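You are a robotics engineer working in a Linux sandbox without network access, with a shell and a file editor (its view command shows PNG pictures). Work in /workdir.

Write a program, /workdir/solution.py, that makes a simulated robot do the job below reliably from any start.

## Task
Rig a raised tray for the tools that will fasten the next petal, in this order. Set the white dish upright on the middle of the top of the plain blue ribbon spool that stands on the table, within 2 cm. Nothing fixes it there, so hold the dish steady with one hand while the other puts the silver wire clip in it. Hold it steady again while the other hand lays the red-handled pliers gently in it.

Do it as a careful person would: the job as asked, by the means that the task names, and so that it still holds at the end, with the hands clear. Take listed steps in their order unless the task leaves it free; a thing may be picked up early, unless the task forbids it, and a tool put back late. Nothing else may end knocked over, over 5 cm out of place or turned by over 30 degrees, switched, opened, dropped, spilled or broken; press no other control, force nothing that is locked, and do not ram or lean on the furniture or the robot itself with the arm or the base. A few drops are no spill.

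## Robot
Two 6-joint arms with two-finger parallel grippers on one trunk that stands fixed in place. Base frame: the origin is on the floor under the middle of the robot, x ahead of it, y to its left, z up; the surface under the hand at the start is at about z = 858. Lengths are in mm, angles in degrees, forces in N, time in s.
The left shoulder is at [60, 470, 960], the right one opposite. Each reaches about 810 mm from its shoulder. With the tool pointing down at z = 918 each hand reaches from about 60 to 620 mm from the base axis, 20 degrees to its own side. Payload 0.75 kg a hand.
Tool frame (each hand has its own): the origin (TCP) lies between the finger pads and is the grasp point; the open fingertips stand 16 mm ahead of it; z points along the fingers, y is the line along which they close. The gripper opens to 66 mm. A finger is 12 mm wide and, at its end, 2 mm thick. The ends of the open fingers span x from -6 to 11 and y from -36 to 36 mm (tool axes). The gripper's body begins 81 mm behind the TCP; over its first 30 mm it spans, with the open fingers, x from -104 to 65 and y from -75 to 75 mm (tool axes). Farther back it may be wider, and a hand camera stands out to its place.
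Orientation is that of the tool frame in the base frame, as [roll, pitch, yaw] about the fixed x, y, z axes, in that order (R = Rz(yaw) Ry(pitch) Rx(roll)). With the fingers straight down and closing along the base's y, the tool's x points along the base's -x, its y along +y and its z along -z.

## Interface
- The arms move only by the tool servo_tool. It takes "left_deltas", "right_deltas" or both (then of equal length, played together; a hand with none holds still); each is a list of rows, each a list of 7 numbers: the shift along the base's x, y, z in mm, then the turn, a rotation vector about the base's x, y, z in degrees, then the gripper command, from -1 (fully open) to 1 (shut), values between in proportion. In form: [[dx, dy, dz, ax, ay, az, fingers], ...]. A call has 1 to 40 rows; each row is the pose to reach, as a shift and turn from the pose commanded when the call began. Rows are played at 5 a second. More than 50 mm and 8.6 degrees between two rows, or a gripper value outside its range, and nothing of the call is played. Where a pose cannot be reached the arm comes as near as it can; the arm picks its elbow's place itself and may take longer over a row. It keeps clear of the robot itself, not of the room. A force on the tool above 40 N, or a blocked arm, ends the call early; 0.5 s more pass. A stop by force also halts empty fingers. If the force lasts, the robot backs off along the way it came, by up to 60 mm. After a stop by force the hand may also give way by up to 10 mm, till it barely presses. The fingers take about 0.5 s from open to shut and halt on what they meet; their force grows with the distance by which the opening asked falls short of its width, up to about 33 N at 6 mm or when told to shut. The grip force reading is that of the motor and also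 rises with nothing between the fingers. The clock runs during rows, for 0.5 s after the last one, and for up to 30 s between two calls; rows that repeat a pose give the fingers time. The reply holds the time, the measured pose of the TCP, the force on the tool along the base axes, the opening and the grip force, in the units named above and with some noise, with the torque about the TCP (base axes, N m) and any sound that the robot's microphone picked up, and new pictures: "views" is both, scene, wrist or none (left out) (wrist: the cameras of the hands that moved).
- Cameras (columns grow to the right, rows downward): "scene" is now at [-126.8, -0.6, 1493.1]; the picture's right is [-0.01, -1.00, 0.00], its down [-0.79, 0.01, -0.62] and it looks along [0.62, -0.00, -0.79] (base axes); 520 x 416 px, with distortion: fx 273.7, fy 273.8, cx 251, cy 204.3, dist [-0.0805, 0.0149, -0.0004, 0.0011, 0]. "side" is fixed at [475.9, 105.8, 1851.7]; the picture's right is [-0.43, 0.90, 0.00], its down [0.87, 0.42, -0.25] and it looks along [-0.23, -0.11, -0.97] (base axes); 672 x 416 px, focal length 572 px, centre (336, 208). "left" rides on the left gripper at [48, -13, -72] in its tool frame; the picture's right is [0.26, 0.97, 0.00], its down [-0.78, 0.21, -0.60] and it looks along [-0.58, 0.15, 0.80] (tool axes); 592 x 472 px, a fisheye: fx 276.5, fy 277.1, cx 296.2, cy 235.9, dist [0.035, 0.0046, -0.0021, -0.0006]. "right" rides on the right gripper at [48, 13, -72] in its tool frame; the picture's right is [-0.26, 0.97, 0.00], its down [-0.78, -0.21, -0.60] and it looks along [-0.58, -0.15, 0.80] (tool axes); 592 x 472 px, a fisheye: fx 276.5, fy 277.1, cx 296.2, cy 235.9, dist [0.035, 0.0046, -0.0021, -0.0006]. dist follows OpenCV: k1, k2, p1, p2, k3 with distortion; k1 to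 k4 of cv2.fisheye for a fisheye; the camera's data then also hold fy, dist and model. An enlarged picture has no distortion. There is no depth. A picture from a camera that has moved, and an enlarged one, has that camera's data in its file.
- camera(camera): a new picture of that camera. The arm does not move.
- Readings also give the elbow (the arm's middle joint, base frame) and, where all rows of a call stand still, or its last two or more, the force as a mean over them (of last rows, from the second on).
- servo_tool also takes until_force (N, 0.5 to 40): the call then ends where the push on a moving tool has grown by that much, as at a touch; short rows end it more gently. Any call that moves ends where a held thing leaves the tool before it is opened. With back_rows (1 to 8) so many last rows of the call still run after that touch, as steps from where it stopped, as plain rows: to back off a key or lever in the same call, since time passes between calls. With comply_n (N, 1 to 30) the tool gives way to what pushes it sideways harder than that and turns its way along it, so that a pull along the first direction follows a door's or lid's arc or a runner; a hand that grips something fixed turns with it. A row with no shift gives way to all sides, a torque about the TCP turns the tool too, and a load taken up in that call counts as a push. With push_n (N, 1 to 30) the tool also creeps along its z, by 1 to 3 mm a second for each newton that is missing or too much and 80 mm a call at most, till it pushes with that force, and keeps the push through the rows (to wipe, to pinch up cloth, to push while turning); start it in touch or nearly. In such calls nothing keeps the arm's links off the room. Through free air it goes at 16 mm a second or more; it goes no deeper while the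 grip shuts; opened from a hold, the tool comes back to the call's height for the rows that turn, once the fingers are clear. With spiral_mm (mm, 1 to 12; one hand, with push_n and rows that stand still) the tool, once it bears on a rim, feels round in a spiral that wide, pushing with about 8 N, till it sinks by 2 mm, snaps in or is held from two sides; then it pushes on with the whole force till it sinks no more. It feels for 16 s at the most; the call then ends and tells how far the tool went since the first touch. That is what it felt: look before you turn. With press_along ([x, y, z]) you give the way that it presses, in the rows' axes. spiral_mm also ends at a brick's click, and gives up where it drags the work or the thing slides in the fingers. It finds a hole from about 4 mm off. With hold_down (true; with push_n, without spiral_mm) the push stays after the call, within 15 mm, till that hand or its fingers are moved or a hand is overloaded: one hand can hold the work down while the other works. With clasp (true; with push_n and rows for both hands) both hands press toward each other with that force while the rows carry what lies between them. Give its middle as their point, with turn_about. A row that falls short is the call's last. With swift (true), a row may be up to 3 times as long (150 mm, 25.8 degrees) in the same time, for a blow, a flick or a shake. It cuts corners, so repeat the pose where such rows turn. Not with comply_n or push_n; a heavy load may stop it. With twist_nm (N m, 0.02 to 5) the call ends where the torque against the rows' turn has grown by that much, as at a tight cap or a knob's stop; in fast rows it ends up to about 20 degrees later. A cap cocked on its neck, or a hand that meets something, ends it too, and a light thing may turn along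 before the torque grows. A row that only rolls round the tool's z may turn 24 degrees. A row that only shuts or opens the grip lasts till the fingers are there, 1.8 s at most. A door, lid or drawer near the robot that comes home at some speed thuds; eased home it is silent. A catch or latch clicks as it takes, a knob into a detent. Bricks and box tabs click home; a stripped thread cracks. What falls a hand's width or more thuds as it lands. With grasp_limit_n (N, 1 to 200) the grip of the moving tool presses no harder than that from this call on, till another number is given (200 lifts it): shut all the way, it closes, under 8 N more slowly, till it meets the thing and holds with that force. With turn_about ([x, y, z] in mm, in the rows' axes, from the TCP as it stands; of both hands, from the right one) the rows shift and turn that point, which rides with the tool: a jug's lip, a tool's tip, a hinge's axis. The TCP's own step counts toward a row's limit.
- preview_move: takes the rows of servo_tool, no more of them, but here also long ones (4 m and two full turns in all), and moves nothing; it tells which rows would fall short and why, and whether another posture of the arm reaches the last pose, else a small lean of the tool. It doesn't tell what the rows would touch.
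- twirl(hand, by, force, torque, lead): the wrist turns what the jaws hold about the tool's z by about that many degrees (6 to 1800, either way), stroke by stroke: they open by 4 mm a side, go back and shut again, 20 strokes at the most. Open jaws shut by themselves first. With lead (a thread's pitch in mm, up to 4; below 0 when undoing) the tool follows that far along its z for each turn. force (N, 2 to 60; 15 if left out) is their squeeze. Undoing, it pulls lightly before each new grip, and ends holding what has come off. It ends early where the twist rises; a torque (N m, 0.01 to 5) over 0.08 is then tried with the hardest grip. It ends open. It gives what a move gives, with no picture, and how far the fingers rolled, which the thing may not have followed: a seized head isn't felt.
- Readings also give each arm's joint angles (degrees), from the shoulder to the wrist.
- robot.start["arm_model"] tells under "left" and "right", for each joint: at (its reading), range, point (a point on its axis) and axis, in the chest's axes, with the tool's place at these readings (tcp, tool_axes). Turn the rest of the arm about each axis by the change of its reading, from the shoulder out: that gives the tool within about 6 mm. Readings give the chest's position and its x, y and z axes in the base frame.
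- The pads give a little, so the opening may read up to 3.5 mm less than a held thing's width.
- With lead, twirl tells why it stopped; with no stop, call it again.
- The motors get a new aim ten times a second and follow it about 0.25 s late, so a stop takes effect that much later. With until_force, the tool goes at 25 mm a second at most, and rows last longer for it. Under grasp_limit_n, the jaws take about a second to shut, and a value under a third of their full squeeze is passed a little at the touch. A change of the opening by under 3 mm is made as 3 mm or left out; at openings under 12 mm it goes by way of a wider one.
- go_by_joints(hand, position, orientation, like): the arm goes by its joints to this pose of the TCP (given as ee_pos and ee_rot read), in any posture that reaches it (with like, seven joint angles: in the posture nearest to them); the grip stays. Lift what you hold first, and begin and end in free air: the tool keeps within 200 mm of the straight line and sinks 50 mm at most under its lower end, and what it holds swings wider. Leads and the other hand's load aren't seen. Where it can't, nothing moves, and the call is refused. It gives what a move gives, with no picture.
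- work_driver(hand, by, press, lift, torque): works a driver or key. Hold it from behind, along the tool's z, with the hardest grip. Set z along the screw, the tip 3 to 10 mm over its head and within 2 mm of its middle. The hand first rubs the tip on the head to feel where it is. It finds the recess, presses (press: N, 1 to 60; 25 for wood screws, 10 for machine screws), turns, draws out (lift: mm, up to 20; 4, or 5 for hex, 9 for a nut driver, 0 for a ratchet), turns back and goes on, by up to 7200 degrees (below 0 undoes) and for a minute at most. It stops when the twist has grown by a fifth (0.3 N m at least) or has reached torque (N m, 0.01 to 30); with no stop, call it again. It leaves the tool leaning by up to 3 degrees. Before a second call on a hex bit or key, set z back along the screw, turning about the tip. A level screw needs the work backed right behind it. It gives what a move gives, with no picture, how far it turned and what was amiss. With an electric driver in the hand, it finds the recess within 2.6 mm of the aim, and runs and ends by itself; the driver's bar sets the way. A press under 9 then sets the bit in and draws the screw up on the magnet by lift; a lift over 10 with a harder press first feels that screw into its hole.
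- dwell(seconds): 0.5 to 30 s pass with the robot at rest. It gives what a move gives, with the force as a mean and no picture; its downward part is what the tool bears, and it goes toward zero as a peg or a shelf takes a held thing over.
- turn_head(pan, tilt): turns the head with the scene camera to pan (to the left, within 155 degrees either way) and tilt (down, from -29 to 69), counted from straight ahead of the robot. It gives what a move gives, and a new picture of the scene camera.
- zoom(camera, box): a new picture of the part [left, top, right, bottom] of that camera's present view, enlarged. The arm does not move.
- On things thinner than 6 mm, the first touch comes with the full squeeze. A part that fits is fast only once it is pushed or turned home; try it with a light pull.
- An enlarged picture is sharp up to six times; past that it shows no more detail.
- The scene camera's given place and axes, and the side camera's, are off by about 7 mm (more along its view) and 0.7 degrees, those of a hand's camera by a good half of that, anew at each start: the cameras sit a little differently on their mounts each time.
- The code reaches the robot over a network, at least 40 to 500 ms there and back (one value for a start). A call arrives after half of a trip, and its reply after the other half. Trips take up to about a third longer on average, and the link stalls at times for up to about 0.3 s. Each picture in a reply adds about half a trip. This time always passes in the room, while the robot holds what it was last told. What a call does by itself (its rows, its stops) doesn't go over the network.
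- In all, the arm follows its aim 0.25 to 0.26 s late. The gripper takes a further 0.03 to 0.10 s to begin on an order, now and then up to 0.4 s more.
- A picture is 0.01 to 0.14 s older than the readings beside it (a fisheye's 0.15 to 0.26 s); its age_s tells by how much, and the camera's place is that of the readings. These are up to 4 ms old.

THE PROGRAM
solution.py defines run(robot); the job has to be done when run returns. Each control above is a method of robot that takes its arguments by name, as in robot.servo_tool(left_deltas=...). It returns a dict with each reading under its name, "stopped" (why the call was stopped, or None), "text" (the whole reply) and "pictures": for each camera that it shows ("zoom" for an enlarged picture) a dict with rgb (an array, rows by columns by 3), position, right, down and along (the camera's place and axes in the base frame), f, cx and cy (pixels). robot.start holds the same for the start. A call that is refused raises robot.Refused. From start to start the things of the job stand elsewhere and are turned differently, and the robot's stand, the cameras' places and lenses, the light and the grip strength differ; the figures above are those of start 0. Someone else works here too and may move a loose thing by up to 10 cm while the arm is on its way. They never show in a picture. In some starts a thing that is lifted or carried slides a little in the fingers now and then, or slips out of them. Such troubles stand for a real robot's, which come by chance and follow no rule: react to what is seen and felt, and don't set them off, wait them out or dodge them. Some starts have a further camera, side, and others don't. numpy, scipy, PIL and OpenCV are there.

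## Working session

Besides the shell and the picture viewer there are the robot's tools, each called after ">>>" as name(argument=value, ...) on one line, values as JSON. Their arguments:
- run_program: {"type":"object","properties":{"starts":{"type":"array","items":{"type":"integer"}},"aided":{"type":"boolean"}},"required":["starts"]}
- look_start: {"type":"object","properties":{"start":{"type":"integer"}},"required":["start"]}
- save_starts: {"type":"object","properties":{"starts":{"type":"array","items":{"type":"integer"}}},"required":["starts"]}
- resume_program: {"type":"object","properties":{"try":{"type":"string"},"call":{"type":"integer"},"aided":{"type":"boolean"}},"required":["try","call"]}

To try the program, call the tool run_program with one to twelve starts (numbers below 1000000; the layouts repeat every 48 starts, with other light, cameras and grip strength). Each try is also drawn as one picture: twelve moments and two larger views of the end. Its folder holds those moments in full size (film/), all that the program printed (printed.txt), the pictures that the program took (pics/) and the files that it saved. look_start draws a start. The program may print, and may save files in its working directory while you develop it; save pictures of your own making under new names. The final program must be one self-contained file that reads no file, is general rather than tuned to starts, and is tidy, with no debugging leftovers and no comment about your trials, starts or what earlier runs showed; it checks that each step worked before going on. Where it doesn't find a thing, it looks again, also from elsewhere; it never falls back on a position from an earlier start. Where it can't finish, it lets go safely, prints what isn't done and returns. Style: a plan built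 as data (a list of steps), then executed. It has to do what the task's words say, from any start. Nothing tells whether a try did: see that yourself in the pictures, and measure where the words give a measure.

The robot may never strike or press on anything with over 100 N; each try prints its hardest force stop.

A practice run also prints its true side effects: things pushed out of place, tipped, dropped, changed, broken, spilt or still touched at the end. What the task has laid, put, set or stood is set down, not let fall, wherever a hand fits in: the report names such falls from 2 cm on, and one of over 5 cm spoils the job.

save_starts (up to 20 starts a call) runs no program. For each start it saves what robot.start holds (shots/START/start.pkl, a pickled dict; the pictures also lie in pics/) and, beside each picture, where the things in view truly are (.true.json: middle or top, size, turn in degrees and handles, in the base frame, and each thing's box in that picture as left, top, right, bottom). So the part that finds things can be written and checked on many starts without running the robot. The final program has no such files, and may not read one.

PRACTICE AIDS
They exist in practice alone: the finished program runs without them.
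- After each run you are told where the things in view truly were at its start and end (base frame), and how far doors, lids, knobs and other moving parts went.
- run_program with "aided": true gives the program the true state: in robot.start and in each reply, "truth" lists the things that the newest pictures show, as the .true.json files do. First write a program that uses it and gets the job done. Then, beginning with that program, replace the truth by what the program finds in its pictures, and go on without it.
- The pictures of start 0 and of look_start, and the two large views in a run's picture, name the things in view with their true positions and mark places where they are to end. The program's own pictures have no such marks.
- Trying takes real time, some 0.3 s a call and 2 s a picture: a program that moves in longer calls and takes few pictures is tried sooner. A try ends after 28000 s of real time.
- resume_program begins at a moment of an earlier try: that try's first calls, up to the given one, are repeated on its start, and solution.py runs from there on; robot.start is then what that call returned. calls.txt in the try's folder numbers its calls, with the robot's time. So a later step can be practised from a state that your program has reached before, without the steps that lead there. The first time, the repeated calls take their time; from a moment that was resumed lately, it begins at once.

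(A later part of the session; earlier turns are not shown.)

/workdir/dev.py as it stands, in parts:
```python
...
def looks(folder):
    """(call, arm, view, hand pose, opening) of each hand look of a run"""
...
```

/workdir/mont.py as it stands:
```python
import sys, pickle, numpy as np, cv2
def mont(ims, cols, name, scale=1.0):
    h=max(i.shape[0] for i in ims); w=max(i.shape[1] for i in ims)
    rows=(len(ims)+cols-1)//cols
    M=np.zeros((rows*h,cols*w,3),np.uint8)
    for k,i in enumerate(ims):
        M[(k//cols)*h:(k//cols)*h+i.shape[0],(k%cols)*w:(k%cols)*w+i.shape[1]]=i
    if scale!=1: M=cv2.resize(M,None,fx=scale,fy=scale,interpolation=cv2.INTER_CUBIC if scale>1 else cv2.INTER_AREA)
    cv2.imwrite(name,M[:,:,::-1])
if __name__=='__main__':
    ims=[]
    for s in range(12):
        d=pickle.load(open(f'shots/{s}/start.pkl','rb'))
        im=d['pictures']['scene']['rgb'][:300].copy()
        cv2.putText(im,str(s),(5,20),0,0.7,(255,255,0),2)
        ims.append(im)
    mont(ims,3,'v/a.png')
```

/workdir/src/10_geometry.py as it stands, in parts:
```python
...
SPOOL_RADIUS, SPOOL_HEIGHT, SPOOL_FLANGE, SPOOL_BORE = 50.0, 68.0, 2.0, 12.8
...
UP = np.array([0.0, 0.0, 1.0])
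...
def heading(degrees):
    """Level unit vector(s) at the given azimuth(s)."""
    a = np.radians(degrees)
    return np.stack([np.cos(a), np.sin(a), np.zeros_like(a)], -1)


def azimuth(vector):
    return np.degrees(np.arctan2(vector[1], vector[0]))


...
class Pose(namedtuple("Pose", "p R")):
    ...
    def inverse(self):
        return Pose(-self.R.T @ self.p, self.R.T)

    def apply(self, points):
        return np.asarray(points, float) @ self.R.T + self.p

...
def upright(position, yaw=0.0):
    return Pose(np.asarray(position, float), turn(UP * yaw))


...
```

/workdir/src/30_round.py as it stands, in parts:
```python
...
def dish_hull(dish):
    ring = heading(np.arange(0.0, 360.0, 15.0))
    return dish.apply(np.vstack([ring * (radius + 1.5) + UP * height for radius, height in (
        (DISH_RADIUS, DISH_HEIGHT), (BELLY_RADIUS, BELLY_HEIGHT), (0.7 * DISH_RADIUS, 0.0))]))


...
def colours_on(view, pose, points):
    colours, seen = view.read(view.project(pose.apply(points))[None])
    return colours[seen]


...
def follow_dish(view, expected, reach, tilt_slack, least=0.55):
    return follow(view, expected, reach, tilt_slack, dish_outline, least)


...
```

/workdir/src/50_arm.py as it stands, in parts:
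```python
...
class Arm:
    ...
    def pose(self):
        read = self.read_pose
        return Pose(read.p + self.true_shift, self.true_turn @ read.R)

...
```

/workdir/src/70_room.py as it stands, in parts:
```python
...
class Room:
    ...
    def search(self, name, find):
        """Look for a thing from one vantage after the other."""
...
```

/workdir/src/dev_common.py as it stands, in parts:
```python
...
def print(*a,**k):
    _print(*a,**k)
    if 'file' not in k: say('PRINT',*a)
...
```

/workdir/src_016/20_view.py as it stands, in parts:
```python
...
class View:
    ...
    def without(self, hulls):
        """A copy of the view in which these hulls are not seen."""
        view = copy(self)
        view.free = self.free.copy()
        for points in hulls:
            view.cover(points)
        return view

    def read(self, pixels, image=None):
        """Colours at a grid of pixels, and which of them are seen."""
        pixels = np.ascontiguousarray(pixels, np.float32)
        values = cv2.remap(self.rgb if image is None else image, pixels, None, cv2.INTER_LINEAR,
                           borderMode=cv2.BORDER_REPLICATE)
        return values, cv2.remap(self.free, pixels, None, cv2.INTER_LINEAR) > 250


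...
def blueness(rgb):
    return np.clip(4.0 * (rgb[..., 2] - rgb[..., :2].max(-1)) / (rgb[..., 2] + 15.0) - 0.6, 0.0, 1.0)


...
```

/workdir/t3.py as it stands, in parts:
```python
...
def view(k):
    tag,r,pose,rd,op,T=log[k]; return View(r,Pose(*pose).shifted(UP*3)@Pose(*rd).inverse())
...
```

View /workdir/v/a.png

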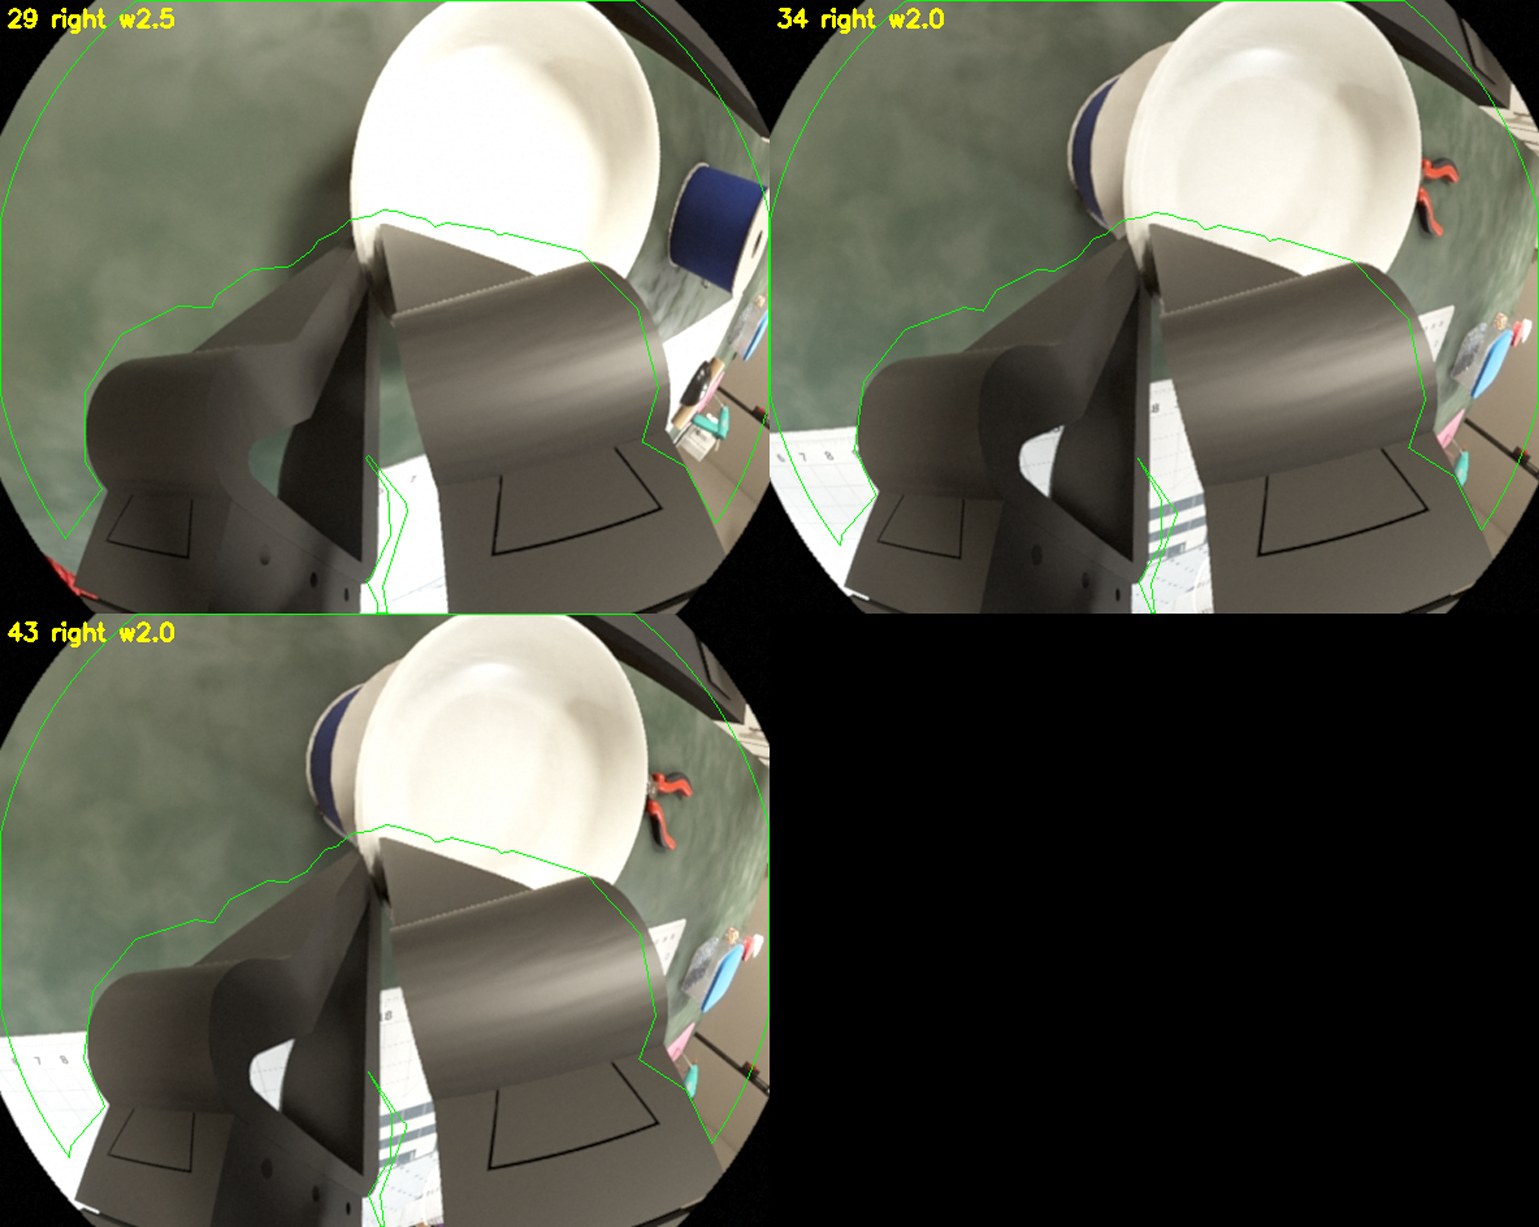

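```bash
cd /workdir && cat src/30_round.py
```

```text
# ----------------------------------------------------------------------------
# Finding the spool and the dish: both have their origin in the middle of the foot
# ----------------------------------------------------------------------------
def circle_centres(plane, radius, count):
    """The likeliest middles of circles of about this radius in a map."""
    grey = cv2.GaussianBlur(brightness(plane.rgb), (0, 0), 1.0)
    gx, gy = np.gradient(grey)
    gain = plane.seen / (gx * gx + gy * gy + 0.012 ** 2)
    steps = np.arange(-int(1.2 * radius / plane.cell), int(1.2 * radius / plane.cell) + 1) * plane.cell
    x, y = np.meshgrid(steps, steps, indexing="ij")
    r = np.hypot(x, y) + 1e-6
    scores = []
    for scale in (0.94, 0.97, 1.0, 1.03, 1.06):
        ring = np.exp(-0.5 * ((r - radius * scale) / plane.cell) ** 2)
        ring /= ring.sum() * r * r
        scores.append(sum(cv2.filter2D(a * gain, -1, b * ring, borderType=cv2.BORDER_CONSTANT)
                          for a, b in ((gx * gx - gy * gy, x * x - y * y), (2 * gx * gy, 2 * x * y))))
    score = np.max(scores, 0)
    return [plane.points[ij] for ij in plane.peaks(score, count, 14.0) if score[ij] > 0.2]


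def ring_outline(radius, height, normals):
    """Points of a level circle, their outward directions, and their tangents."""
    return np.stack([normals * radius + UP * height, normals, np.cross(UP, normals)], 1)


def spool_outline(eye):
    """Edges of the spool as seen from `eye` (in its own frame)."""
    normals = heading(np.arange(0.0, 360.0, 4.0))
    facing = (normals @ eye - SPOOL_RADIUS) / np.linalg.norm(eye)
    return np.concatenate([ring_outline(SPOOL_RADIUS, 0.0, normals[facing > 0.03]),
                           ring_outline(SPOOL_RADIUS, SPOOL_HEIGHT - SPOOL_FLANGE, normals[facing > 0.03]),
                           ring_outline(SPOOL_RADIUS, SPOOL_HEIGHT, normals[facing < 0.0]),
                           ring_outline(SPOOL_BORE, SPOOL_HEIGHT, normals[::3]) * [[1], [-1], [1]]])


def dish_outline(eye):
    """The rim, and the belly of the wall where it shows beyond that."""
    normals = heading(np.arange(0.0, 360.0, 3.0))
    rim, belly = ((radius - normals @ eye) / (eye[2] - height)
                  for radius, height in ((DISH_RADIUS, DISH_HEIGHT), (BELLY_RADIUS, BELLY_HEIGHT)))
    return np.concatenate([ring_outline(DISH_RADIUS, DISH_HEIGHT, normals),
                           ring_outline(BELLY_RADIUS, BELLY_HEIGHT, normals[belly > rim + 0.02])])


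def dish_hull(dish):
    ring = heading(np.arange(0.0, 360.0, 15.0))
    return dish.apply(np.vstack([ring * (radius + 1.5) + UP * height for radius, height in (
        (DISH_RADIUS, DISH_HEIGHT), (BELLY_RADIUS, BELLY_HEIGHT), (0.7 * DISH_RADIUS, 0.0))]))


def outline_normals(view, pose, edges):
    """The outward directions of an outline in the picture."""
    at, out, along = (view.project(pose.apply(edges[:, 0] + step)) for step in (0.0, edges[:, 1], edges[:, 2]))
    normals = unit((along - at)[:, ::-1] * [1, -1])
    return normals * np.sign(np.sum(normals * (out - at), 1))[:, None]


def fit_outline(view, pose, outline, tilt_slack=4.0, searches=(7.0, 4.0, 2.5, 1.3, 1.3)):
    """Move `pose` till its outline lies on edges of the picture. Returns it and the share that does."""
    slack = np.array([30.0, 30.0, 30.0, tilt_slack, tilt_slack, 0.0])
    grey = cv2.GaussianBlur(view.rgb.mean(-1), (0, 0), 0.7)
    pixel = view.pixel_size(pose.p)
    change = np.zeros(6)
    for search in searches:
        now = pose.nudged(change)
        edges = outline(now.inverse().apply(view.pose.p))
        if len(edges) < 12:
            return pose, 0.0
        points = edges[:, 0]
        at, normals = view.project(now.apply(points)), outline_normals(view, now, edges)
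        reach = max(search / pixel, 2.0)
        steps = np.arange(-reach - 1.0, reach + 1.25, 0.25)
        profile, seen = view.read(at[:, None] + steps[:, None] * normals[:, None], grey)
        drop = (profile[:, :-8] - profile[:, 8:]) / (profile.max(1, keepdims=True) + 12.0)
        strength = np.maximum(drop, -0.5 * drop)
        best = np.argmax(strength * np.exp(-0.5 * (steps[4:-4] / reach) ** 2), 1)
        weight = np.clip(strength[np.arange(len(best)), best] / 0.04 - 0.3, 0.0, 1.0) * seen.all(1)
        found = at + steps[4:-4][best][:, None] * normals
        spread = max(0.15 * reach, 0.4)

        def misses(x):
            return np.sum((view.project(pose.nudged(x * slack).apply(points)) - found) * normals, 1)

        def residuals(x):
            miss = misses(x) / spread
            return np.r_[weight * np.sign(miss) * np.sqrt(np.log1p(miss * miss)), 0.5 * x]

        x = least_squares(residuals, change / np.maximum(slack, 1e-9), max_nfev=15).x
        change = x * slack
    hit = (np.abs(misses(x)) < max(0.5 / pixel, 0.7)) & (weight > 0.3)
    return pose.nudged(change), float(hit.sum() / max(seen.all(1).sum(), 0.65 * len(hit)))


def edge_field(view):
    """Thin edges, weak and strong alike, as vectors at twice the angle of their normals."""
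    down, right = np.gradient(cv2.GaussianBlur(np.log(view.rgb + 25.0), (0, 0), 1.0), axis=(0, 1))
    field = np.dstack([np.mean(right * right - down * down, -1), np.mean(2.0 * right * down, -1)])
    slope = np.sqrt(np.linalg.norm(field, axis=-1))
    ridge = (slope > 1.08 * cv2.GaussianBlur(slope, (0, 0), 1.5)) & (view.free > 0)
    return field * (ridge / (slope ** 2 + 0.008 ** 2))[..., None]


def seek_outline(view, expected, outline, reach, tilt_slack):
    """Poses about `reach` mm around the expected one at which an outline follows edges, with the share that does."""
    edges = outline(expected.inverse().apply(view.pose.p))[::2]
    if len(edges) < 8:
        return []
    points = expected.apply(edges[:, 0])
    middle = upright(points.mean(0))
    normals = outline_normals(view, expected, edges)
    doubled = np.c_[normals[:, 0] ** 2 - normals[:, 1] ** 2, 2.0 * normals[:, 0] * normals[:, 1]]
    slack = np.array([reach, reach, reach, tilt_slack, tilt_slack, 1e-6])
    field, pixel, chance = edge_field(view), view.pixel_size(middle.p), np.random.default_rng(0)

    def rate(changes, image):
        flat = changes.reshape(-1, 1, 6)
        moved = points + flat[..., :3] + np.cross(np.radians(flat[..., 3:]), points - middle.p)
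        scores = np.mean(np.sum(view.read(view.project(moved), image)[0] * doubled, -1), -1)
        return scores.reshape(changes.shape[:-1]) * np.exp(-0.02 * np.sum((changes / slack) ** 2, -1))

    changes = chance.normal(size=(100, 60, 6)) * slack
    for blur, kept in ((2.2, 100), (1.4, 40), (0.8, 16), (0.4, 8)):
        image = cv2.GaussianBlur(field, (0, 0), max(blur / pixel, 0.7))
        for _ in range(4):
            scores = rate(changes, image)
            best = changes[np.arange(len(scores)), scores.argmax(1)][np.argsort(-scores.max(1))[:kept]]
            steps = chance.normal(size=(len(best), 1200 // len(best), 6)) * np.minimum(blur, slack / 2)
            changes = best[:, None] + steps * np.linspace(0.0, 1.0, steps.shape[1])[:, None]
    distinct = [change for i, change in enumerate(best) if np.all(np.abs(best[:i] - change).max(1) > 2.0)]
    return [fit_outline(view, middle.nudged(change) @ middle.inverse() @ expected, outline, tilt_slack, (1.5, 1.0))
            for change in distinct[:3]]


def colours_on(view, pose, points):
    colours, seen = view.read(view.project(pose.apply(points))[None])
    return colours[seen]


def shows_ribbon(view, pose):
    facing = azimuth(pose.inverse().apply(view.pose.p)) + np.arange(-45.0, 46.0, 9.0)
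    wall = np.concatenate([heading(facing) * (SPOOL_RADIUS - 2.0) + UP * z for z in (16.0, 26.0, 36.0)])
    colours = colours_on(view, pose, wall)
    return len(colours) > 6 and blueness(colours).mean() > 0.2


def shows_china(view, pose):
    """Whether the inside of a dish here would look white."""
    normals = heading(np.arange(0.0, 360.0, 10.0))
    colours = colours_on(view, pose, np.concatenate([normals * r + UP * DISH_HEIGHT for r in (30.0, 45.0)]))
    if len(colours) < 20:
        return False
    light = np.percentile(colours, 70, 0)
    return light.mean() > 70.0 and np.ptp(light) < 0.3 * light.max()


def find_round(views, frame, half, radius, height, outline, looks_right):
    """The best-fitting round thing whose foot stands on the plane of `frame`, or None."""
    lift = frame.R[:, 2] * height
    best, best_share = None, 0.5
    for middle in circle_centres(Map(views, frame.shifted(lift), half, 1.5), radius, 4):
        guess = Pose(middle - lift, frame.R)
        view = most_central(views, middle)
        if looks_right(view, guess):
            pose, share = fit_outline(view, guess, outline)
            if share > best_share and abs((pose.p - guess.p) @ frame.R[:, 2]) < 28.0:
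                best, best_share = pose, share
    return best


def find_bare_spool(views, frame, half):
    return find_round(views, frame, half, SPOOL_RADIUS, SPOOL_HEIGHT, spool_outline, shows_ribbon)


def find_dish(views, frame, half):
    return find_round(views, frame, half, DISH_RADIUS, DISH_HEIGHT, dish_outline, shows_china)


def follow(view, expected, reach, tilt_slack, outline, least):
    """A round thing about `reach` mm from where it is expected, with at least this share of its outline, or None."""
    unmoved = fit_outline(view, expected, outline, tilt_slack / 4.0, (1.5, 1.0))
    rated = [(share - 0.08 * np.linalg.norm(pose.p - expected.p) / reach, pose)
             for pose, share in [unmoved] + seek_outline(view, expected, outline, reach, tilt_slack)
             if share > least and np.linalg.norm(pose.p - expected.p) < 3.5 * reach
             and np.linalg.norm(expected.way_to(pose)[3:]) < 3.0 * tilt_slack]
    return max(rated, key=lambda pair: pair[0])[1] if rated else None


def follow_dish(view, expected, reach, tilt_slack, least=0.55):
    return follow(view, expected, reach, tilt_slack, dish_outline, least)


def follow_spool_under(view, dish, expected, reach):
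    view = view.without([dish_hull(dish)])
    spool = follow(view, expected, reach, 1.0, spool_outline, 0.25)
    return spool if spool is not None and shows_ribbon(view, spool) else None
```

```bash
cd /workdir && cat show.py an21.py | head -70; cat src/20_view.py; grep -A3 "follow_spool_under\|inhand" runs/021_start84/dev.txt | grep -v "move\|TRUE" | head -40 | cut -c1-150
```

```text
from dev import *
folder=sys.argv[1]; want=[int(a) for a in sys.argv[2:]]
ims=[]
for n,arm,v,hp,w in looks(folder):
    if n in want:
        im=u8(v.rgb,0.8).copy()
        cs,_=cv2.findContours(v.free,cv2.RETR_LIST,cv2.CHAIN_APPROX_NONE)
        cv2.drawContours(im,cs,-1,(0,255,0),1)
        cv2.putText(im,f'{n} {arm} w{w}',(5,20),0,0.6,(255,255,0),2); ims.append(im)
mont(ims,3 if len(ims)>4 else 2,'v/a.png',1.0 if len(ims)>4 else 1.3)
from dev import *
def draw(v,pose,outline,col,im):
    e=outline(pose.inverse().apply(v.pose.p))
    for p in v.project(pose.apply(e[:,0])): cv2.circle(im,(int(p[0]*2+0.5),int(p[1]*2+0.5)),1,col,-1)
def share_at(view,pose):
    return fit_outline(view,pose,dish_outline,0.3,(1.0,))
L={l[0]:l for l in looks(sys.argv[1])}
a,*rest=map(int,sys.argv[2:])
import re
txt=open(sys.argv[1]+'/dev.txt').read()
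def logged(n):
    m=re.search(r'\n *%d +\d+ +follow_dish = <\[(.*?)\] y(\S+)'%n,txt); return upright(np.array(m[1].split(),float),float(m[2]))
n,arm,v,hp,w=L[a]; d0=follow_dish(v,logged(a),3,3); inhand=hp.inverse()@d0
ims=[]
for k in [a]+rest:
    n,arm,v,hp,w=L[k]; exp=hp@inhand
    im=cv2.resize(u8(v.rgb,1.8),None,fx=2,fy=2)
    fits=seek_outline(v,exp,dish_outline,7.,5.)
    print(k,'near',[(exp.way_to(p).round(1).tolist(),round(s,2)) for p,s in [fit_outline(v,exp,dish_outline,1.,(1.5,1.0))]],'\n  seek',[(exp.way_to(p).round(1).tolist(),round(s,2)) for p,s in fits])
    draw(v,exp,dish_outline,(255,0,0),im); draw(v,max(fits,key=lambda f:f[1])[0],dish_outline,(0,0,255),im)
    ims.append(im[:700,200:])
mont(ims,2,'v/a.png',0.8)
# ----------------------------------------------------------------------------
# Pictures
# ----------------------------------------------------------------------------
class View:
    """A picture with its camera; `correction` maps the camera's given frame to the room."""

    def __init__(self, picture, correction=None):
        self.rgb = np.asarray(picture["rgb"], np.float32)
        self.free = np.full(self.rgb.shape[:2], 255, np.uint8)
        u, _, vt = np.linalg.svd(np.array([picture[k] for k in ("right", "down", "along")], float).T)
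        self.pose = Pose(np.array(picture["position"], float), u @ vt)
        if correction is not None:
            self.pose = correction @ self.pose
        self.focal = np.array([picture["f"], picture.get("fy", picture["f"])], float)
        self.centre = np.array([picture["cx"], picture["cy"]], float)
        self.model = picture.get("model")
        self.dist = picture.get("dist")

    def project(self, points):
        x, y, z = np.moveaxis((np.asarray(points, float) - self.pose.p) @ self.pose.R, -1, 0)
        k = self.dist
        if self.model == "fisheye":
            r = np.hypot(x, y) + 1e-9
            t = np.minimum(np.arctan2(r, z), 1.6)
            gain = t * np.polyval([k[3], k[2], k[1], k[0], 1.0], t * t) / r
            a, b = x * gain, y * gain
        else:
            z = np.maximum(z, 1.0)
            a, b = x / z, y / z
            if self.model == "radial":
                r2 = np.minimum(a * a + b * b, 4.0)
                gain = np.polyval([k[4], k[1], k[0], 1.0], r2)
                a, b = (a * gain + 2 * k[2] * a * b + k[3] * (r2 + 2 * a * a),
                        b * gain + 2 * k[3] * a * b + k[2] * (r2 + 2 * b * b))
        return np.stack([a, b], -1) * self.focal + self.centre

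    def pixel_size(self, points):
        return np.linalg.norm(points - self.pose.p, axis=-1) / self.focal[0]

    def cover(self, points):
        """Mark the hull of these points as not seen."""
        corners = np.clip(self.project(points), -5e3, 5e3).astype(np.int32)
        cv2.fillConvexPoly(self.free, cv2.convexHull(corners), 0)

    def hide(self, balls):
        """Mark what lies behind these balls (x, y, z, radius) as not seen."""
        for *middle, radius in balls:
            ray = np.array(middle) - self.pose.p
            if ray @ self.pose.R[:, 2] > radius:
                across = turn(turn_between(UP, unit(ray)))
                self.cover(middle + radius * heading(np.arange(0, 360, 30)) @ across.T)

    def without(self, hulls):
        """A copy of the view in which these hulls are not seen."""
        view = copy(self)
        view.free = self.free.copy()
        for points in hulls:
            view.cover(points)
        return view

    def read(self, pixels, image=None):
        """Colours at a grid of pixels, and which of them are seen."""
        pixels = np.ascontiguousarray(pixels, np.float32)
        values = cv2.remap(self.rgb if image is None else image, pixels, None, cv2.INTER_LINEAR,
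                           borderMode=cv2.BORDER_REPLICATE)
        return values, cv2.remap(self.free, pixels, None, cv2.INTER_LINEAR) > 250


class Map:
    """What some views show of a plane (the x-y plane of `frame`), on a grid of `cell` mm."""

    def __init__(self, views, frame, half, cell):
        xs, ys = (np.arange(-h, h + cell, cell) for h in np.broadcast_to(half, 2))
        self.frame, self.cell = frame, cell
        self.points = frame.apply(np.stack(np.meshgrid(xs, ys, [0.0], indexing="ij"), -1)[:, :, 0])
        total = np.zeros(self.points.shape, np.float32)
        weight = np.zeros(total.shape[:2], np.float32)
        for view in views:
            blur = 0.4 * cell / view.pixel_size(frame.p)
            image = cv2.GaussianBlur(view.rgb, (0, 0), blur) if blur > 0.5 else view.rgb
            colours, seen = view.read(view.project(self.points), image)
            share = np.minimum(cv2.distanceTransform(seen.astype(np.uint8), cv2.DIST_L1, 3), 30.0)
            total += colours * share[..., None]
            weight += share
        self.rgb = total / np.maximum(weight, 1e-6)[..., None]
        self.seen = cv2.erode((weight > 0).astype(np.uint8), np.ones((5, 5), np.uint8)) > 0

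    def peaks(self, score, count, spacing):
        """Grid indices of the highest well-separated scores."""
        score = score.copy()
        reach = int(spacing / self.cell)
        for _ in range(count):
            i, j = np.unravel_index(np.argmax(score), score.shape)
            yield i, j
            score[max(i - reach, 0):i + reach + 1, max(j - reach, 0):j + reach + 1] = -np.inf


def most_central(views, point):
    return min(views, key=lambda view: np.linalg.norm(view.project(point) - np.array(view.free.shape[::-1]) / 2))


def onto_level(view, point, height):
    """Where the line of sight to a point passes this height."""
    ray = point - view.pose.p
    return point + ray * (height - point[2]) / ray[2]


def brightness(rgb):
    return np.log(rgb.mean(-1) + 12.0)


def blueness(rgb):
    return np.clip(4.0 * (rgb[..., 2] - rgb[..., :2].max(-1)) / (rgb[..., 2] + 15.0) - 0.6, 0.0, 1.0)


def redness(rgb):
    return np.clip(4.0 * (rgb[..., 0] - rgb[..., 1:].max(-1)) / (rgb[..., 0] + 20.0) - 0.7, 0.0, 1.0)


 29    59     inhand [288.0, 0.0, 0.0] centre [ 0.6 -4.6  1.1] tilt [1.4 3.5]
 29    59 > set_dish
--
 34    69     inhand [288.0, 0.0, 0.0] centre [ 0.5 -4.6  0.7] tilt [1.5 3.1]
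 34    69       outline (<[316.6  36.8 859.1] y-0 t0.1>, 0.38)
 34    69       outline (<[316.5  36.9 857.6] y-0 t0.2>, 0.39)
 34    69       outline (<[317.4  39.6 858.4] y-0 t2.1>, 0.36)
--
 34    69     follow_spool_under = None 
--
 43    87     inhand [288.0, 0.0, 0.0] centre [ 0.4 -4.8  0.2] tilt [0.6 3.3]
 43    87       outline (<[316.6  36.7 859.2] y-0 t0.1>, 0.39)
 43    87       outline (<[316.6  36.6 859.3] y-0 t0.2>, 0.39)
 43    87       outline (<[316.6  36.7 858.4] y0 t0.2>, 0.39)
--
 43    87     follow_spool_under = None 
--
 52   105     inhand [288.0, 0.0, 0.0] centre [-2.4 -4.9 -6. ] tilt [-1.5  3.1]
 52   105       outline (<[316.9  36.6 858.9] y-0 t0.2>, 0.39)
 52   105       outline (<[316.8  36.6 859.5] y0 t0.3>, 0.39)
 52   105       outline (<[317.9  39.2 858.3] y-0 t1.9>, 0.38)
--
 52   105     follow_spool_under = <[316.9  36.6 858.9] y-0 t0.2> 
 52   105     correct right seen-true [-0.6  0.3  0.9] tilt 0.0 now [ 6.6 -5.6  3.3] [ 0.3  2.3 -3.4]
--
 55   108     inhand [288.0, 0.0, 0.0] centre [-2.2 -4.7 -5.8] tilt [-1.4  3. ]
 55   108       outline (<[317.7  36.1 860.2] y-0 t0.0>, 0.41)
 55   108       outline (<[317.7  36.1 859.8] y0 t0.1>, 0.41)
 55   108     follow_spool_under = <[317.7  36.1 859.8] y0 t0.1> 
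 55   108     correct right seen-true [ 0.1 -0.2  1.8] tilt 0.0 now [ 6.4 -5.5  1.5] [ 0.3  2.3 -3.4]
--
 68   131     follow_spool_under = <[318.1  36.2 856.3] y0 t0.2> 
 68   131   spool <[317.   36.1 858. ] y0 t0.0> dish <[314.9  38.4 926. ] y0 t0.0> off 3.2 head [ 2.7  0.2 -3.9]
 68   131 > choose_way clip
 68   131       match (<[440.  205.  864.5] y-66 t0.0>, 0.72)
--
119   264     follow_spool_under = <[318.4  36.5 856.8] y-0 t0.1> 
119   264   spool <[317.5  36.4 858. ] y0 t0.0> dish <[317.4  38.  926. ] y0 t0.0> off 1.7 head [ 2.7  0.2 -3.9]
120   264     shows_pliers_in = False 
120   264     shows_clip_in = True 
```

```bash
cd /workdir && cat > an23.py <<'EOF'
"""Ribbon check at every look under the carried dish."""
from dev import *
import re
def P(line):
    m=re.search(r'<\[(.*?)\] y(\S+)',line); return upright(np.array(m[1].split(),float))
def wall_colours(view,pose,zs):
    facing=azimuth(pose.inverse().apply(view.pose.p))+np.arange(-45.,46.,9.)
    return [colours_on(view,pose,heading(facing)*(SPOOL_RADIUS-2.)+UP*z) for z in zs]
for f in sorted(sum([glob.glob('runs/'+a+'*') for a in sys.argv[1:]],[])):
    txt=open(f+'/dev.txt').read().split('\n'); L={l[0]:l for l in looks(f)}
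    for i,l in enumerate(txt):
        if 'follow_spool_under' in l and int(l.split()[0]) in L:
            n=int(l.split()[0]); v=L[n][2]
            d=[x for x in txt[:i] if 'follow_dish =' in x][-1]
            if 'None' in d: continue
            o=[x for x in txt[i-4:i] if 'outline' in x]; sp=P(l) if 'None' not in l else P(o[-1])
            dish=follow_dish(v,P(d),3.,3.) or P(d); v=v.without([dish_hull(dish)])
            cs=wall_colours(v,sp,(16,26,36,46))
            al=np.vstack(cs[:3])
            print(f[5:],n,'None' if 'None' in l else '    ','eye',sp.inverse().apply(v.pose.p).round(),[(len(c),round(float(blueness(c).mean()),2) if len(c) else 0) for c in cs],np.median(al,0).round() if len(al) else '', 'shares',[x.split()[-1][:-1] for x in o])
EOF
python3 an23.py 021 020 019 2>&1 | cut -c1-220
```

```text
019_start10 34      eye [-24. -72. 189.] [(11, 0.4), (11, 0.37), (11, 0.1), (11, 0.0)] [42. 43. 71.] shares ['0.29', '0.45', '0.45']
019_start10 36      eye [-21. -75. 181.] [(11, 0.42), (11, 0.51), (11, 0.4), (10, 0.0)] [32. 36. 56.] shares ['0.29', '0.42']
019_start12 34      eye [-54. -68. 189.] [(11, 0.88), (11, 0.94), (11, 0.95), (11, 0.84)] [29. 35. 70.] shares ['0.51', '0.51', '0.51']
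019_start12 37      eye [-55. -61. 183.] [(11, 0.84), (11, 0.9), (11, 0.91), (11, 0.78)] [30. 36. 71.] shares ['0.48', '0.48']
019_start13 34      eye [-32. -80. 199.] [(11, 0.9), (11, 0.94), (11, 0.97), (11, 0.96)] [30. 39. 80.] shares ['0.51', '0.52', '0.48']
019_start13 38      eye [-33. -79. 187.] [(11, 0.92), (11, 0.96), (11, 0.99), (10, 1.0)] [28. 35. 72.] shares ['0.48', '0.48', '0.45']
019_start17 46      eye [-49. -68. 198.] [(11, 0.74), (11, 0.74), (11, 0.67), (11, 0.3)] [46. 48. 95.] shares ['0.38', '0.51']
019_start17 48      eye [-46. -72. 188.] [(11, 0.72), (11, 0.78), (11, 0.73), (11, 0.48)] [40. 47. 92.] shares ['0.51', '0.52']
019_start18 36      eye [-49. -67. 193.] [(11, 0.76), (11, 0.86), (11, 0.86), (10, 0.8)] [29. 32. 61.] shares ['0.41', '0.50']
019_start18 38      eye [-51. -63. 182.] [(11, 0.79), (11, 0.89), (10, 0.9), (10, 0.78)] [29. 32. 65.] shares ['0.44', '0.45']
019_start37 34      eye [-11. -78. 189.] [(11, 0.52), (11, 0.6), (11, 0.63), (11, 0.39)] [33. 36. 59.] shares ['0.36', '0.43']
019_start37 37      eye [-17. -74. 180.] [(11, 0.54), (11, 0.55), (11, 0.54), (10, 0.51)] [31. 35. 53.] shares ['0.35', '0.39']
019_start6 34      eye [-29. -79. 196.] [(11, 0.84), (11, 0.94), (11, 0.86), (11, 0.78)] [21. 25. 54.] shares ['0.32', '0.55']
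019_start6 36      eye [-35. -82. 190.] [(11, 0.94), (11, 0.96), (11, 0.97), (11, 0.84)] [23. 29. 62.] shares ['0.53', '0.53']
019_start8 42      eye [-64. -60. 193.] [(11, 0.93), (11, 0.96), (11, 0.98), (11, 0.91)] [34. 39. 81.] shares ['0.51', '0.51', '0.48']
019_start8 45      eye [-63. -57. 191.] [(11, 0.93), (11, 0.95), (11, 0.97), (10, 0.99)] [34. 38. 79.] shares ['0.47', '0.46']
020_start19 34      eye [-51. -61. 193.] [(11, 0.79), (11, 0.81), (11, 0.81), (11, 0.68)] [38. 47. 89.] shares ['0.49', '0.49', '0.49']
020_start19 38      eye [-51. -63. 180.] [(11, 0.82), (11, 0.84), (11, 0.84), (10, 0.81)] [33. 40. 81.] shares ['0.46', '0.46']
020_start20 34      eye [-56. -61. 190.] [(11, 0.75), (11, 0.85), (11, 0.87), (11, 0.86)] [29. 33. 65.] shares ['0.51', '0.51', '0.51']
020_start20 36      eye [-56. -62. 186.] [(11, 0.79), (11, 0.88), (11, 0.9), (11, 0.88)] [28. 32. 65.] shares ['0.49', '0.48']
020_start24 34      eye [-46. -70. 198.] [(11, 0.6), (11, 0.68), (11, 0.69), (11, 0.6)] [29. 35. 65.] shares ['0.51', '0.51']
020_start24 38      eye [-44. -72. 189.] [(11, 0.62), (11, 0.69), (11, 0.74), (11, 0.66)] [30. 35. 66.] shares ['0.49', '0.50']
020_start25 34      eye [-56. -62. 195.] [(11, 0.83), (11, 0.92), (11, 0.9), (11, 0.91)] [23. 25. 51.] shares ['0.45', '0.46']
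020_start25 37      eye [-56. -59. 185.] [(11, 0.86), (11, 0.89), (11, 0.88), (11, 0.85)] [22. 24. 49.] shares ['0.44', '0.42']
020_start26 44      eye [-40. -77. 189.] [(11, 0.87), (11, 0.91), (10, 0.98), (10, 0.97)] [29. 34. 70.] shares ['0.47', '0.48']
020_start26 46      eye [-39. -77. 179.] [(11, 0.9), (11, 0.94), (10, 1.0), (10, 1.0)] [28. 32. 68.] shares ['0.48', '0.48']
020_start27 34      eye [-21. -71. 183.] [(11, 0.42), (11, 0.46), (11, 0.38), (11, 0.0)] [47. 54. 93.] shares ['0.32', '0.38']
020_start27 37      eye [-19. -74. 178.] [(11, 0.44), (11, 0.49), (11, 0.48), (10, 0.22)] [41. 47. 74.] shares ['0.41', '0.40']
020_start28 34      eye [-37. -68. 191.] [(11, 0.44), (11, 0.48), (11, 0.56), (11, 0.47)] [44. 40. 72.] shares ['0.38', '0.51']
020_start28 38      eye [-38. -72. 179.] [(11, 0.52), (11, 0.59), (11, 0.63), (11, 0.55)] [39. 38. 67.] shares ['0.48', '0.48']
020_start37 44      eye [-56. -50. 186.] [(11, 0.64), (11, 0.61), (11, 0.41), (11, 0.0)] [44. 50. 92.] shares ['0.20', '0.44']
020_start37 46      eye [-57. -52. 184.] [(11, 0.67), (11, 0.62), (11, 0.51), (11, 0.0)] [48. 52. 99.] shares ['0.37', '0.43']
021_start78 34      eye [-51. -60. 191.] [(11, 0.77), (11, 0.83), (11, 0.82), (11, 0.76)] [33. 40. 80.] shares ['0.48', '0.48']
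021_start78 37      eye [-51. -59. 180.] [(11, 0.79), (11, 0.85), (11, 0.84), (10, 0.87)] [36. 44. 89.] shares ['0.45', '0.45']
021_start80 42      eye [-55. -48. 189.] [(11, 0.63), (11, 0.74), (11, 0.78), (11, 0.78)] [44. 49. 89.] shares ['0.39', '0.42', '0.42']
021_start80 45      eye [-59. -46. 179.] [(11, 0.69), (11, 0.78), (11, 0.79), (11, 0.8)] [43. 47. 92.] shares ['0.42', '0.40']
021_start81 35      eye [-38. -70. 183.] [(11, 0.26), (11, 0.39), (11, 0.5), (10, 0.6)] [36. 36. 58.] shares ['0.32', '0.43', '0.36']
021_start81 37      eye [-35. -71. 184.] [(11, 0.23), (11, 0.38), (11, 0.47), (11, 0.51)] [40. 40. 61.] shares ['0.46', '0.45', '0.46']
021_start83 34 None eye [-11. -74. 195.] [(11, 0.16), (11, 0.23), (11, 0.22), (11, 0.0)] [37. 38. 57.] shares ['0.42', '0.34', '0.34']
021_start83 43 None eye [-11. -77. 197.] [(11, 0.15), (11, 0.23), (11, 0.26), (10, 0.01)] [37. 39. 51.] shares ['0.46', '0.36']
021_start83 52 None eye [-11. -77. 204.] [(11, 0.12), (11, 0.21), (11, 0.22), (11, 0.1)] [37. 37. 54.] shares ['0.45', '0.35', '0.37']
021_start84 34 None eye [-18. -69. 190.] [(11, 0.08), (11, 0.19), (10, 0.27), (9, 0.22)] [25. 22. 34.] shares ['0.38', '0.39', '0.36', '0.38']
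021_start84 43 None eye [-16. -70. 191.] [(11, 0.07), (11, 0.2), (10, 0.26), (9, 0.19)] [27. 27. 36.] shares ['0.39', '0.39', '0.39', '0.39']
021_start84 52      eye [-18. -69. 189.] [(11, 0.07), (11, 0.21), (11, 0.27), (10, 0.23)] [31. 29. 46.] shares ['0.39', '0.39', '0.38', '0.39']
021_start84 55      eye [-19. -72. 186.] [(11, 0.16), (11, 0.31), (11, 0.36), (10, 0.35)] [30. 30. 46.] shares ['0.41', '0.41']
021_start86 34      eye [-70. -55. 195.] [(11, 1.0), (11, 1.0), (11, 1.0), (10, 1.0)] [23. 30. 75.] shares ['0.38', '0.48']
021_start86 37      eye [-66. -55. 187.] [(11, 1.0), (11, 1.0), (11, 1.0), (10, 0.99)] [21. 28. 70.] shares ['0.49', '0.49']
021_start87 34      eye [-51. -57. 191.] [(11, 0.59), (11, 0.73), (11, 0.78), (10, 0.8)] [27. 30. 55.] shares ['0.43', '0.43', '0.43']
021_start87 37      eye [-50. -58. 185.] [(11, 0.64), (11, 0.75), (11, 0.78), (11, 0.72)] [26. 28. 54.] shares ['0.44', '0.45']
021_start89 34      eye [-64. -45. 192.] [(11, 0.69), (11, 0.82), (11, 0.83), (11, 0.82)] [28. 34. 72.] shares ['0.51', '0.50']
021_start89 38      eye [-67. -44. 180.] [(11, 0.76), (11, 0.85), (11, 0.84), (11, 0.83)] [25. 30. 66.] shares ['0.47', '0.46']
021_start90 34      eye [-44. -64. 190.] [(11, 0.85), (11, 0.91), (11, 0.86), (11, 0.72)] [37. 40. 73.] shares ['0.35', '0.49']
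021_start90 38      eye [-49. -62. 179.] [(11, 0.88), (11, 0.93), (11, 0.93), (11, 0.79)] [36. 37. 74.] shares ['0.45', '0.45']
021_start92 34      eye [-35. -80. 188.] [(11, 0.7), (11, 0.73), (11, 0.77), (11, 0.75)] [36. 41. 81.] shares ['0.36', '0.56']
021_start92 36      eye [-41. -77. 178.] [(11, 0.75), (11, 0.78), (11, 0.79), (11, 0.77)] [37. 45. 89.] shares ['0.47', '0.49']
021_start95 33      eye [-51. -62. 195.] [(11, 0.66), (11, 0.77), (11, 0.79), (10, 0.84)] [27. 31. 57.] shares ['0.39', '0.46', '0.46', '0.46']
021_start95 35      eye [-48. -64. 184.] [(11, 0.72), (11, 0.8), (10, 0.89), (10, 0.87)] [29. 31. 61.] shares ['0.44', '0.44']
```

```bash
cd /workdir && grep -n "blueness\|shows_ribbon" src/*.py; cat src/40_tools.py
```

```text
src/20_view.py:112:def blueness(rgb):
src/30_round.py:140:def shows_ribbon(view, pose):
src/30_round.py:144:    return len(colours) > 6 and blueness(colours).mean() > 0.2
src/30_round.py:172:    return find_round(views, frame, half, SPOOL_RADIUS, SPOOL_HEIGHT, spool_outline, shows_ribbon)
src/30_round.py:196:    return spool if spool is not None and shows_ribbon(view, spool) else None
src/40_tools.py:90:    coloured = cv2.dilate(np.maximum(redness(plane.rgb), blueness(plane.rgb)), np.ones((size, size), np.uint8))
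# ----------------------------------------------------------------------------
# Finding the clip and the pliers: origin at the hinge, x toward the jaws
# ----------------------------------------------------------------------------
CLIP_HALF_HEIGHT, PLIERS_HALF_HEIGHT, PLIERS_NOSE, HANDLE_RADIUS = 5.5, 6.5, 36.0, 5.3
WIRE_LINE = np.array([(-29, 7.2), (0, 3.9), (0, 0), (0, 3.9), (25.5, 4.5), (31.5, 0)], float)
HANDLE_LINE = np.array([(-10, 15.5), (-10, 9), (-19, 10.3), (-29, 13.5), (-39, 19.5), (-49, 26.5),
                        (-58, 29.5), (-68, 30.3), (-78, 31)], float)


def rod_cover(line, radius, x, y, softness):
    """How far points of a tool's plane are covered by a rod along this line or its mirror image, from 0 to 1."""
    points = np.stack([x, np.abs(y)], -1)[..., None, :] - line[:-1]
    runs = np.diff(line, axis=0)
    share = np.clip(np.sum(points * runs, -1) / np.sum(runs * runs, -1), 0.0, 1.0)
    distance = np.linalg.norm(points - share[..., None] * runs, axis=-1).min(-1)
    return 0.5 + 0.5 * np.tanh((radius - distance) / softness)


wire_cover = partial(rod_cover, WIRE_LINE, 2.2)
handle_cover = partial(rod_cover, HANDLE_LINE, HANDLE_RADIUS)


def matches(plane, image, cover, reach, softness, count):
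    """The poses, with their scores, at which a shape covers most of a map's image and has least of it around."""
    steps = np.arange(-int(reach / plane.cell), int(reach / plane.cell) + 1) * plane.cell
    x, y = np.meshgrid(steps, steps, indexing="ij")
    best, best_yaw = np.full(image.shape, -np.inf), np.zeros(image.shape)
    for yaw in np.arange(0.0, 360.0, 6.0):
        c, s, _ = heading(yaw)
        inside, near = (cover(c * x + s * y, c * y - s * x, blur) for blur in (softness, 6.0 * softness))
        around = np.maximum(near - inside - 0.05, 0.0)
        score = cv2.filter2D(image, -1, inside / inside.sum() - around / around.sum(), borderType=cv2.BORDER_CONSTANT)
        best_yaw[score > best] = yaw
        best = np.maximum(best, score)
    return [(Pose(plane.points[ij], plane.frame.R @ turn(UP * best_yaw[ij])), float(best[ij]))
            for ij in plane.peaks(best, count, reach / 2)]


def fit_pliers(view, pose, slack):
    """Move the pliers till their handles cover the picture's red.

    `slack` is how far the pose may be off in its six degrees of freedom. Returns the pose and the match.
    """
    lines = np.c_[HANDLE_LINE, np.zeros(len(HANDLE_LINE))] * np.array([[[1.0, 1.0, 1.0]], [[1.0, -1.0, 1.0]]])

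    def distances(values, pixels):
        """How far, in mm, these pixels lie outside the handles."""
        points = pose.nudged(values * slack).apply(lines)
        ends, sizes = view.project(points), view.pixel_size(points)
        runs, offsets = np.diff(ends, axis=1), pixels[:, None, None] - ends[:, :-1]
        share = np.clip(np.sum(offsets * runs, -1) / (np.sum(runs * runs, -1) + 1e-9), 0.0, 1.0)
        apart = np.linalg.norm(offsets - share[..., None] * runs, axis=-1) * (sizes[:, :-1] + share * np.diff(sizes))
        return apart.min((1, 2)) - HANDLE_RADIUS

    red, pixel = redness(view.rgb), view.pixel_size(pose.apply([-40.0, 0.0, 0.0]))
    change = np.zeros(6)
    for softness, spacing in ((5.0, 3.0), (2.5, 2.0), (1.0, 1.2)):
        step = max(round(spacing / pixel), 1)
        pixels = np.argwhere(view.free[::step, ::step])[:, ::-1] * step
        ends = view.project(pose.nudged(change * slack).apply(lines.reshape(-1, 3)))
        pixels = pixels[np.all((pixels > ends.min(0) - 25.0 / pixel) & (pixels < ends.max(0) + 25.0 / pixel), 1)]
        pixels = pixels[distances(change, pixels) < 3.0 + 2.0 * softness]
        found = cv2.GaussianBlur(red, (0, 0), max(0.8 * softness / pixel, 0.5))[pixels[:, 1], pixels[:, 0]]

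        def cover(values):
            return 0.5 - 0.5 * np.tanh(distances(values, pixels) / softness)

        change = least_squares(lambda values: np.r_[(cover(values) - found) * step * pixel / 2.0, 0.3 * values],
                               change, max_nfev=12).x
    match = found @ cover(change) / (np.linalg.norm(found) * np.linalg.norm(cover(change)) + 1e-9)
    return pose.nudged(change * slack), float(match)


def find_pliers(views, frame, half):
    """The pliers lying on the plane of `frame`, or None."""
    plane = Map(views, frame.shifted(frame.R[:, 2] * PLIERS_HALF_HEIGHT), half, 2.5)
    [(guess, score)] = matches(plane, redness(plane.rgb) * plane.seen, handle_cover, 100.0, 2.0, 1)
    if score < 0.15:
        return None
    view = most_central(views, guess.apply([-30.0, 0.0, 0.0]))
    pose, match = fit_pliers(view, guess, [8.0, 8.0, 10.0 if view.model == "fisheye" else 0.0, 0.0, 0.0, 8.0])
    return pose if match > 0.85 else None


def wire_map(plane):
    """How much each cell stands out from its surroundings as thin colourless wire does, from 0 to 1."""
    size = int(11.0 / plane.cell) | 1
    ground = cv2.medianBlur(np.clip(plane.rgb, 0, 255).astype(np.uint8), size).astype(np.float32)
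    difference = np.abs(plane.rgb - ground).mean(-1) / (ground.mean(-1) + 25.0)
    coloured = cv2.dilate(np.maximum(redness(plane.rgb), blueness(plane.rgb)), np.ones((size, size), np.uint8))
    return np.clip(difference / 0.25 - 0.15, 0.0, 1.0) * plane.seen * (coloured < 0.6)


def clip_likeness(plane, wire, pose):
    """By how much each quarter of a clip at this pose, as far as it is seen, stands out from the ground beside it."""
    x, y, _ = np.moveaxis(pose.inverse().apply(plane.points), -1, 0)
    near = (np.abs(x) < 50.0) & (np.abs(y) < 22.0) & plane.seen
    x, y, wire = x[near], y[near], wire[near]
    inside = wire_cover(x, y, 1.0)
    quarters = [inside * (end * x > 6.0) * (side * y > 0.0) for end, side in product((-1, 1), repeat=2)]
    seen = [np.average(wire, weights=part) for part in quarters if part.sum() * plane.cell ** 2 > 30.0]
    beside = (np.abs(x) > 37.0) | (np.abs(y) > 13.0)
    return min(seen) - 2.0 * wire[beside].mean() if len(seen) > 2 and beside.any() else 0.0


def find_clip(views, frame, half):
    """The clip lying on the plane of `frame`, or None."""
    plane = Map(views, frame.shifted(frame.R[:, 2] * CLIP_HALF_HEIGHT), half, 1.0)
    wire = wire_map(plane)
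    rated = [(score + clip_likeness(plane, wire, pose), pose) for pose, score in matches(plane, wire, wire_cover, 44.0, 1.2, 6)]
    merit, pose = max(rated, key=lambda pair: pair[0])
    return pose if merit > 0.42 else None


def shows_clip_in(view, dish):
    """Whether there is wire on the dish's white floor."""
    plane = Map([view], dish.shifted(UP * (DISH_FLOOR + CLIP_HALF_HEIGHT)), 60.0, 0.7)
    inside = np.linalg.norm(plane.points - plane.frame.p, axis=-1) < 30.0
    return float(np.sum(wire_map(plane) * inside)) * plane.cell ** 2 > 40.0


def shows_pliers_in(view, dish):
    """Whether the pliers' handles begin well inside the dish's rim."""
    plane = Map([view], dish.shifted(UP * DISH_HEIGHT), 60.0, 1.0)
    inside = np.linalg.norm(plane.points - plane.frame.p, axis=-1) < 44.0
    return float(np.sum(redness(plane.rgb) * inside)) * plane.cell ** 2 > 250.0
```

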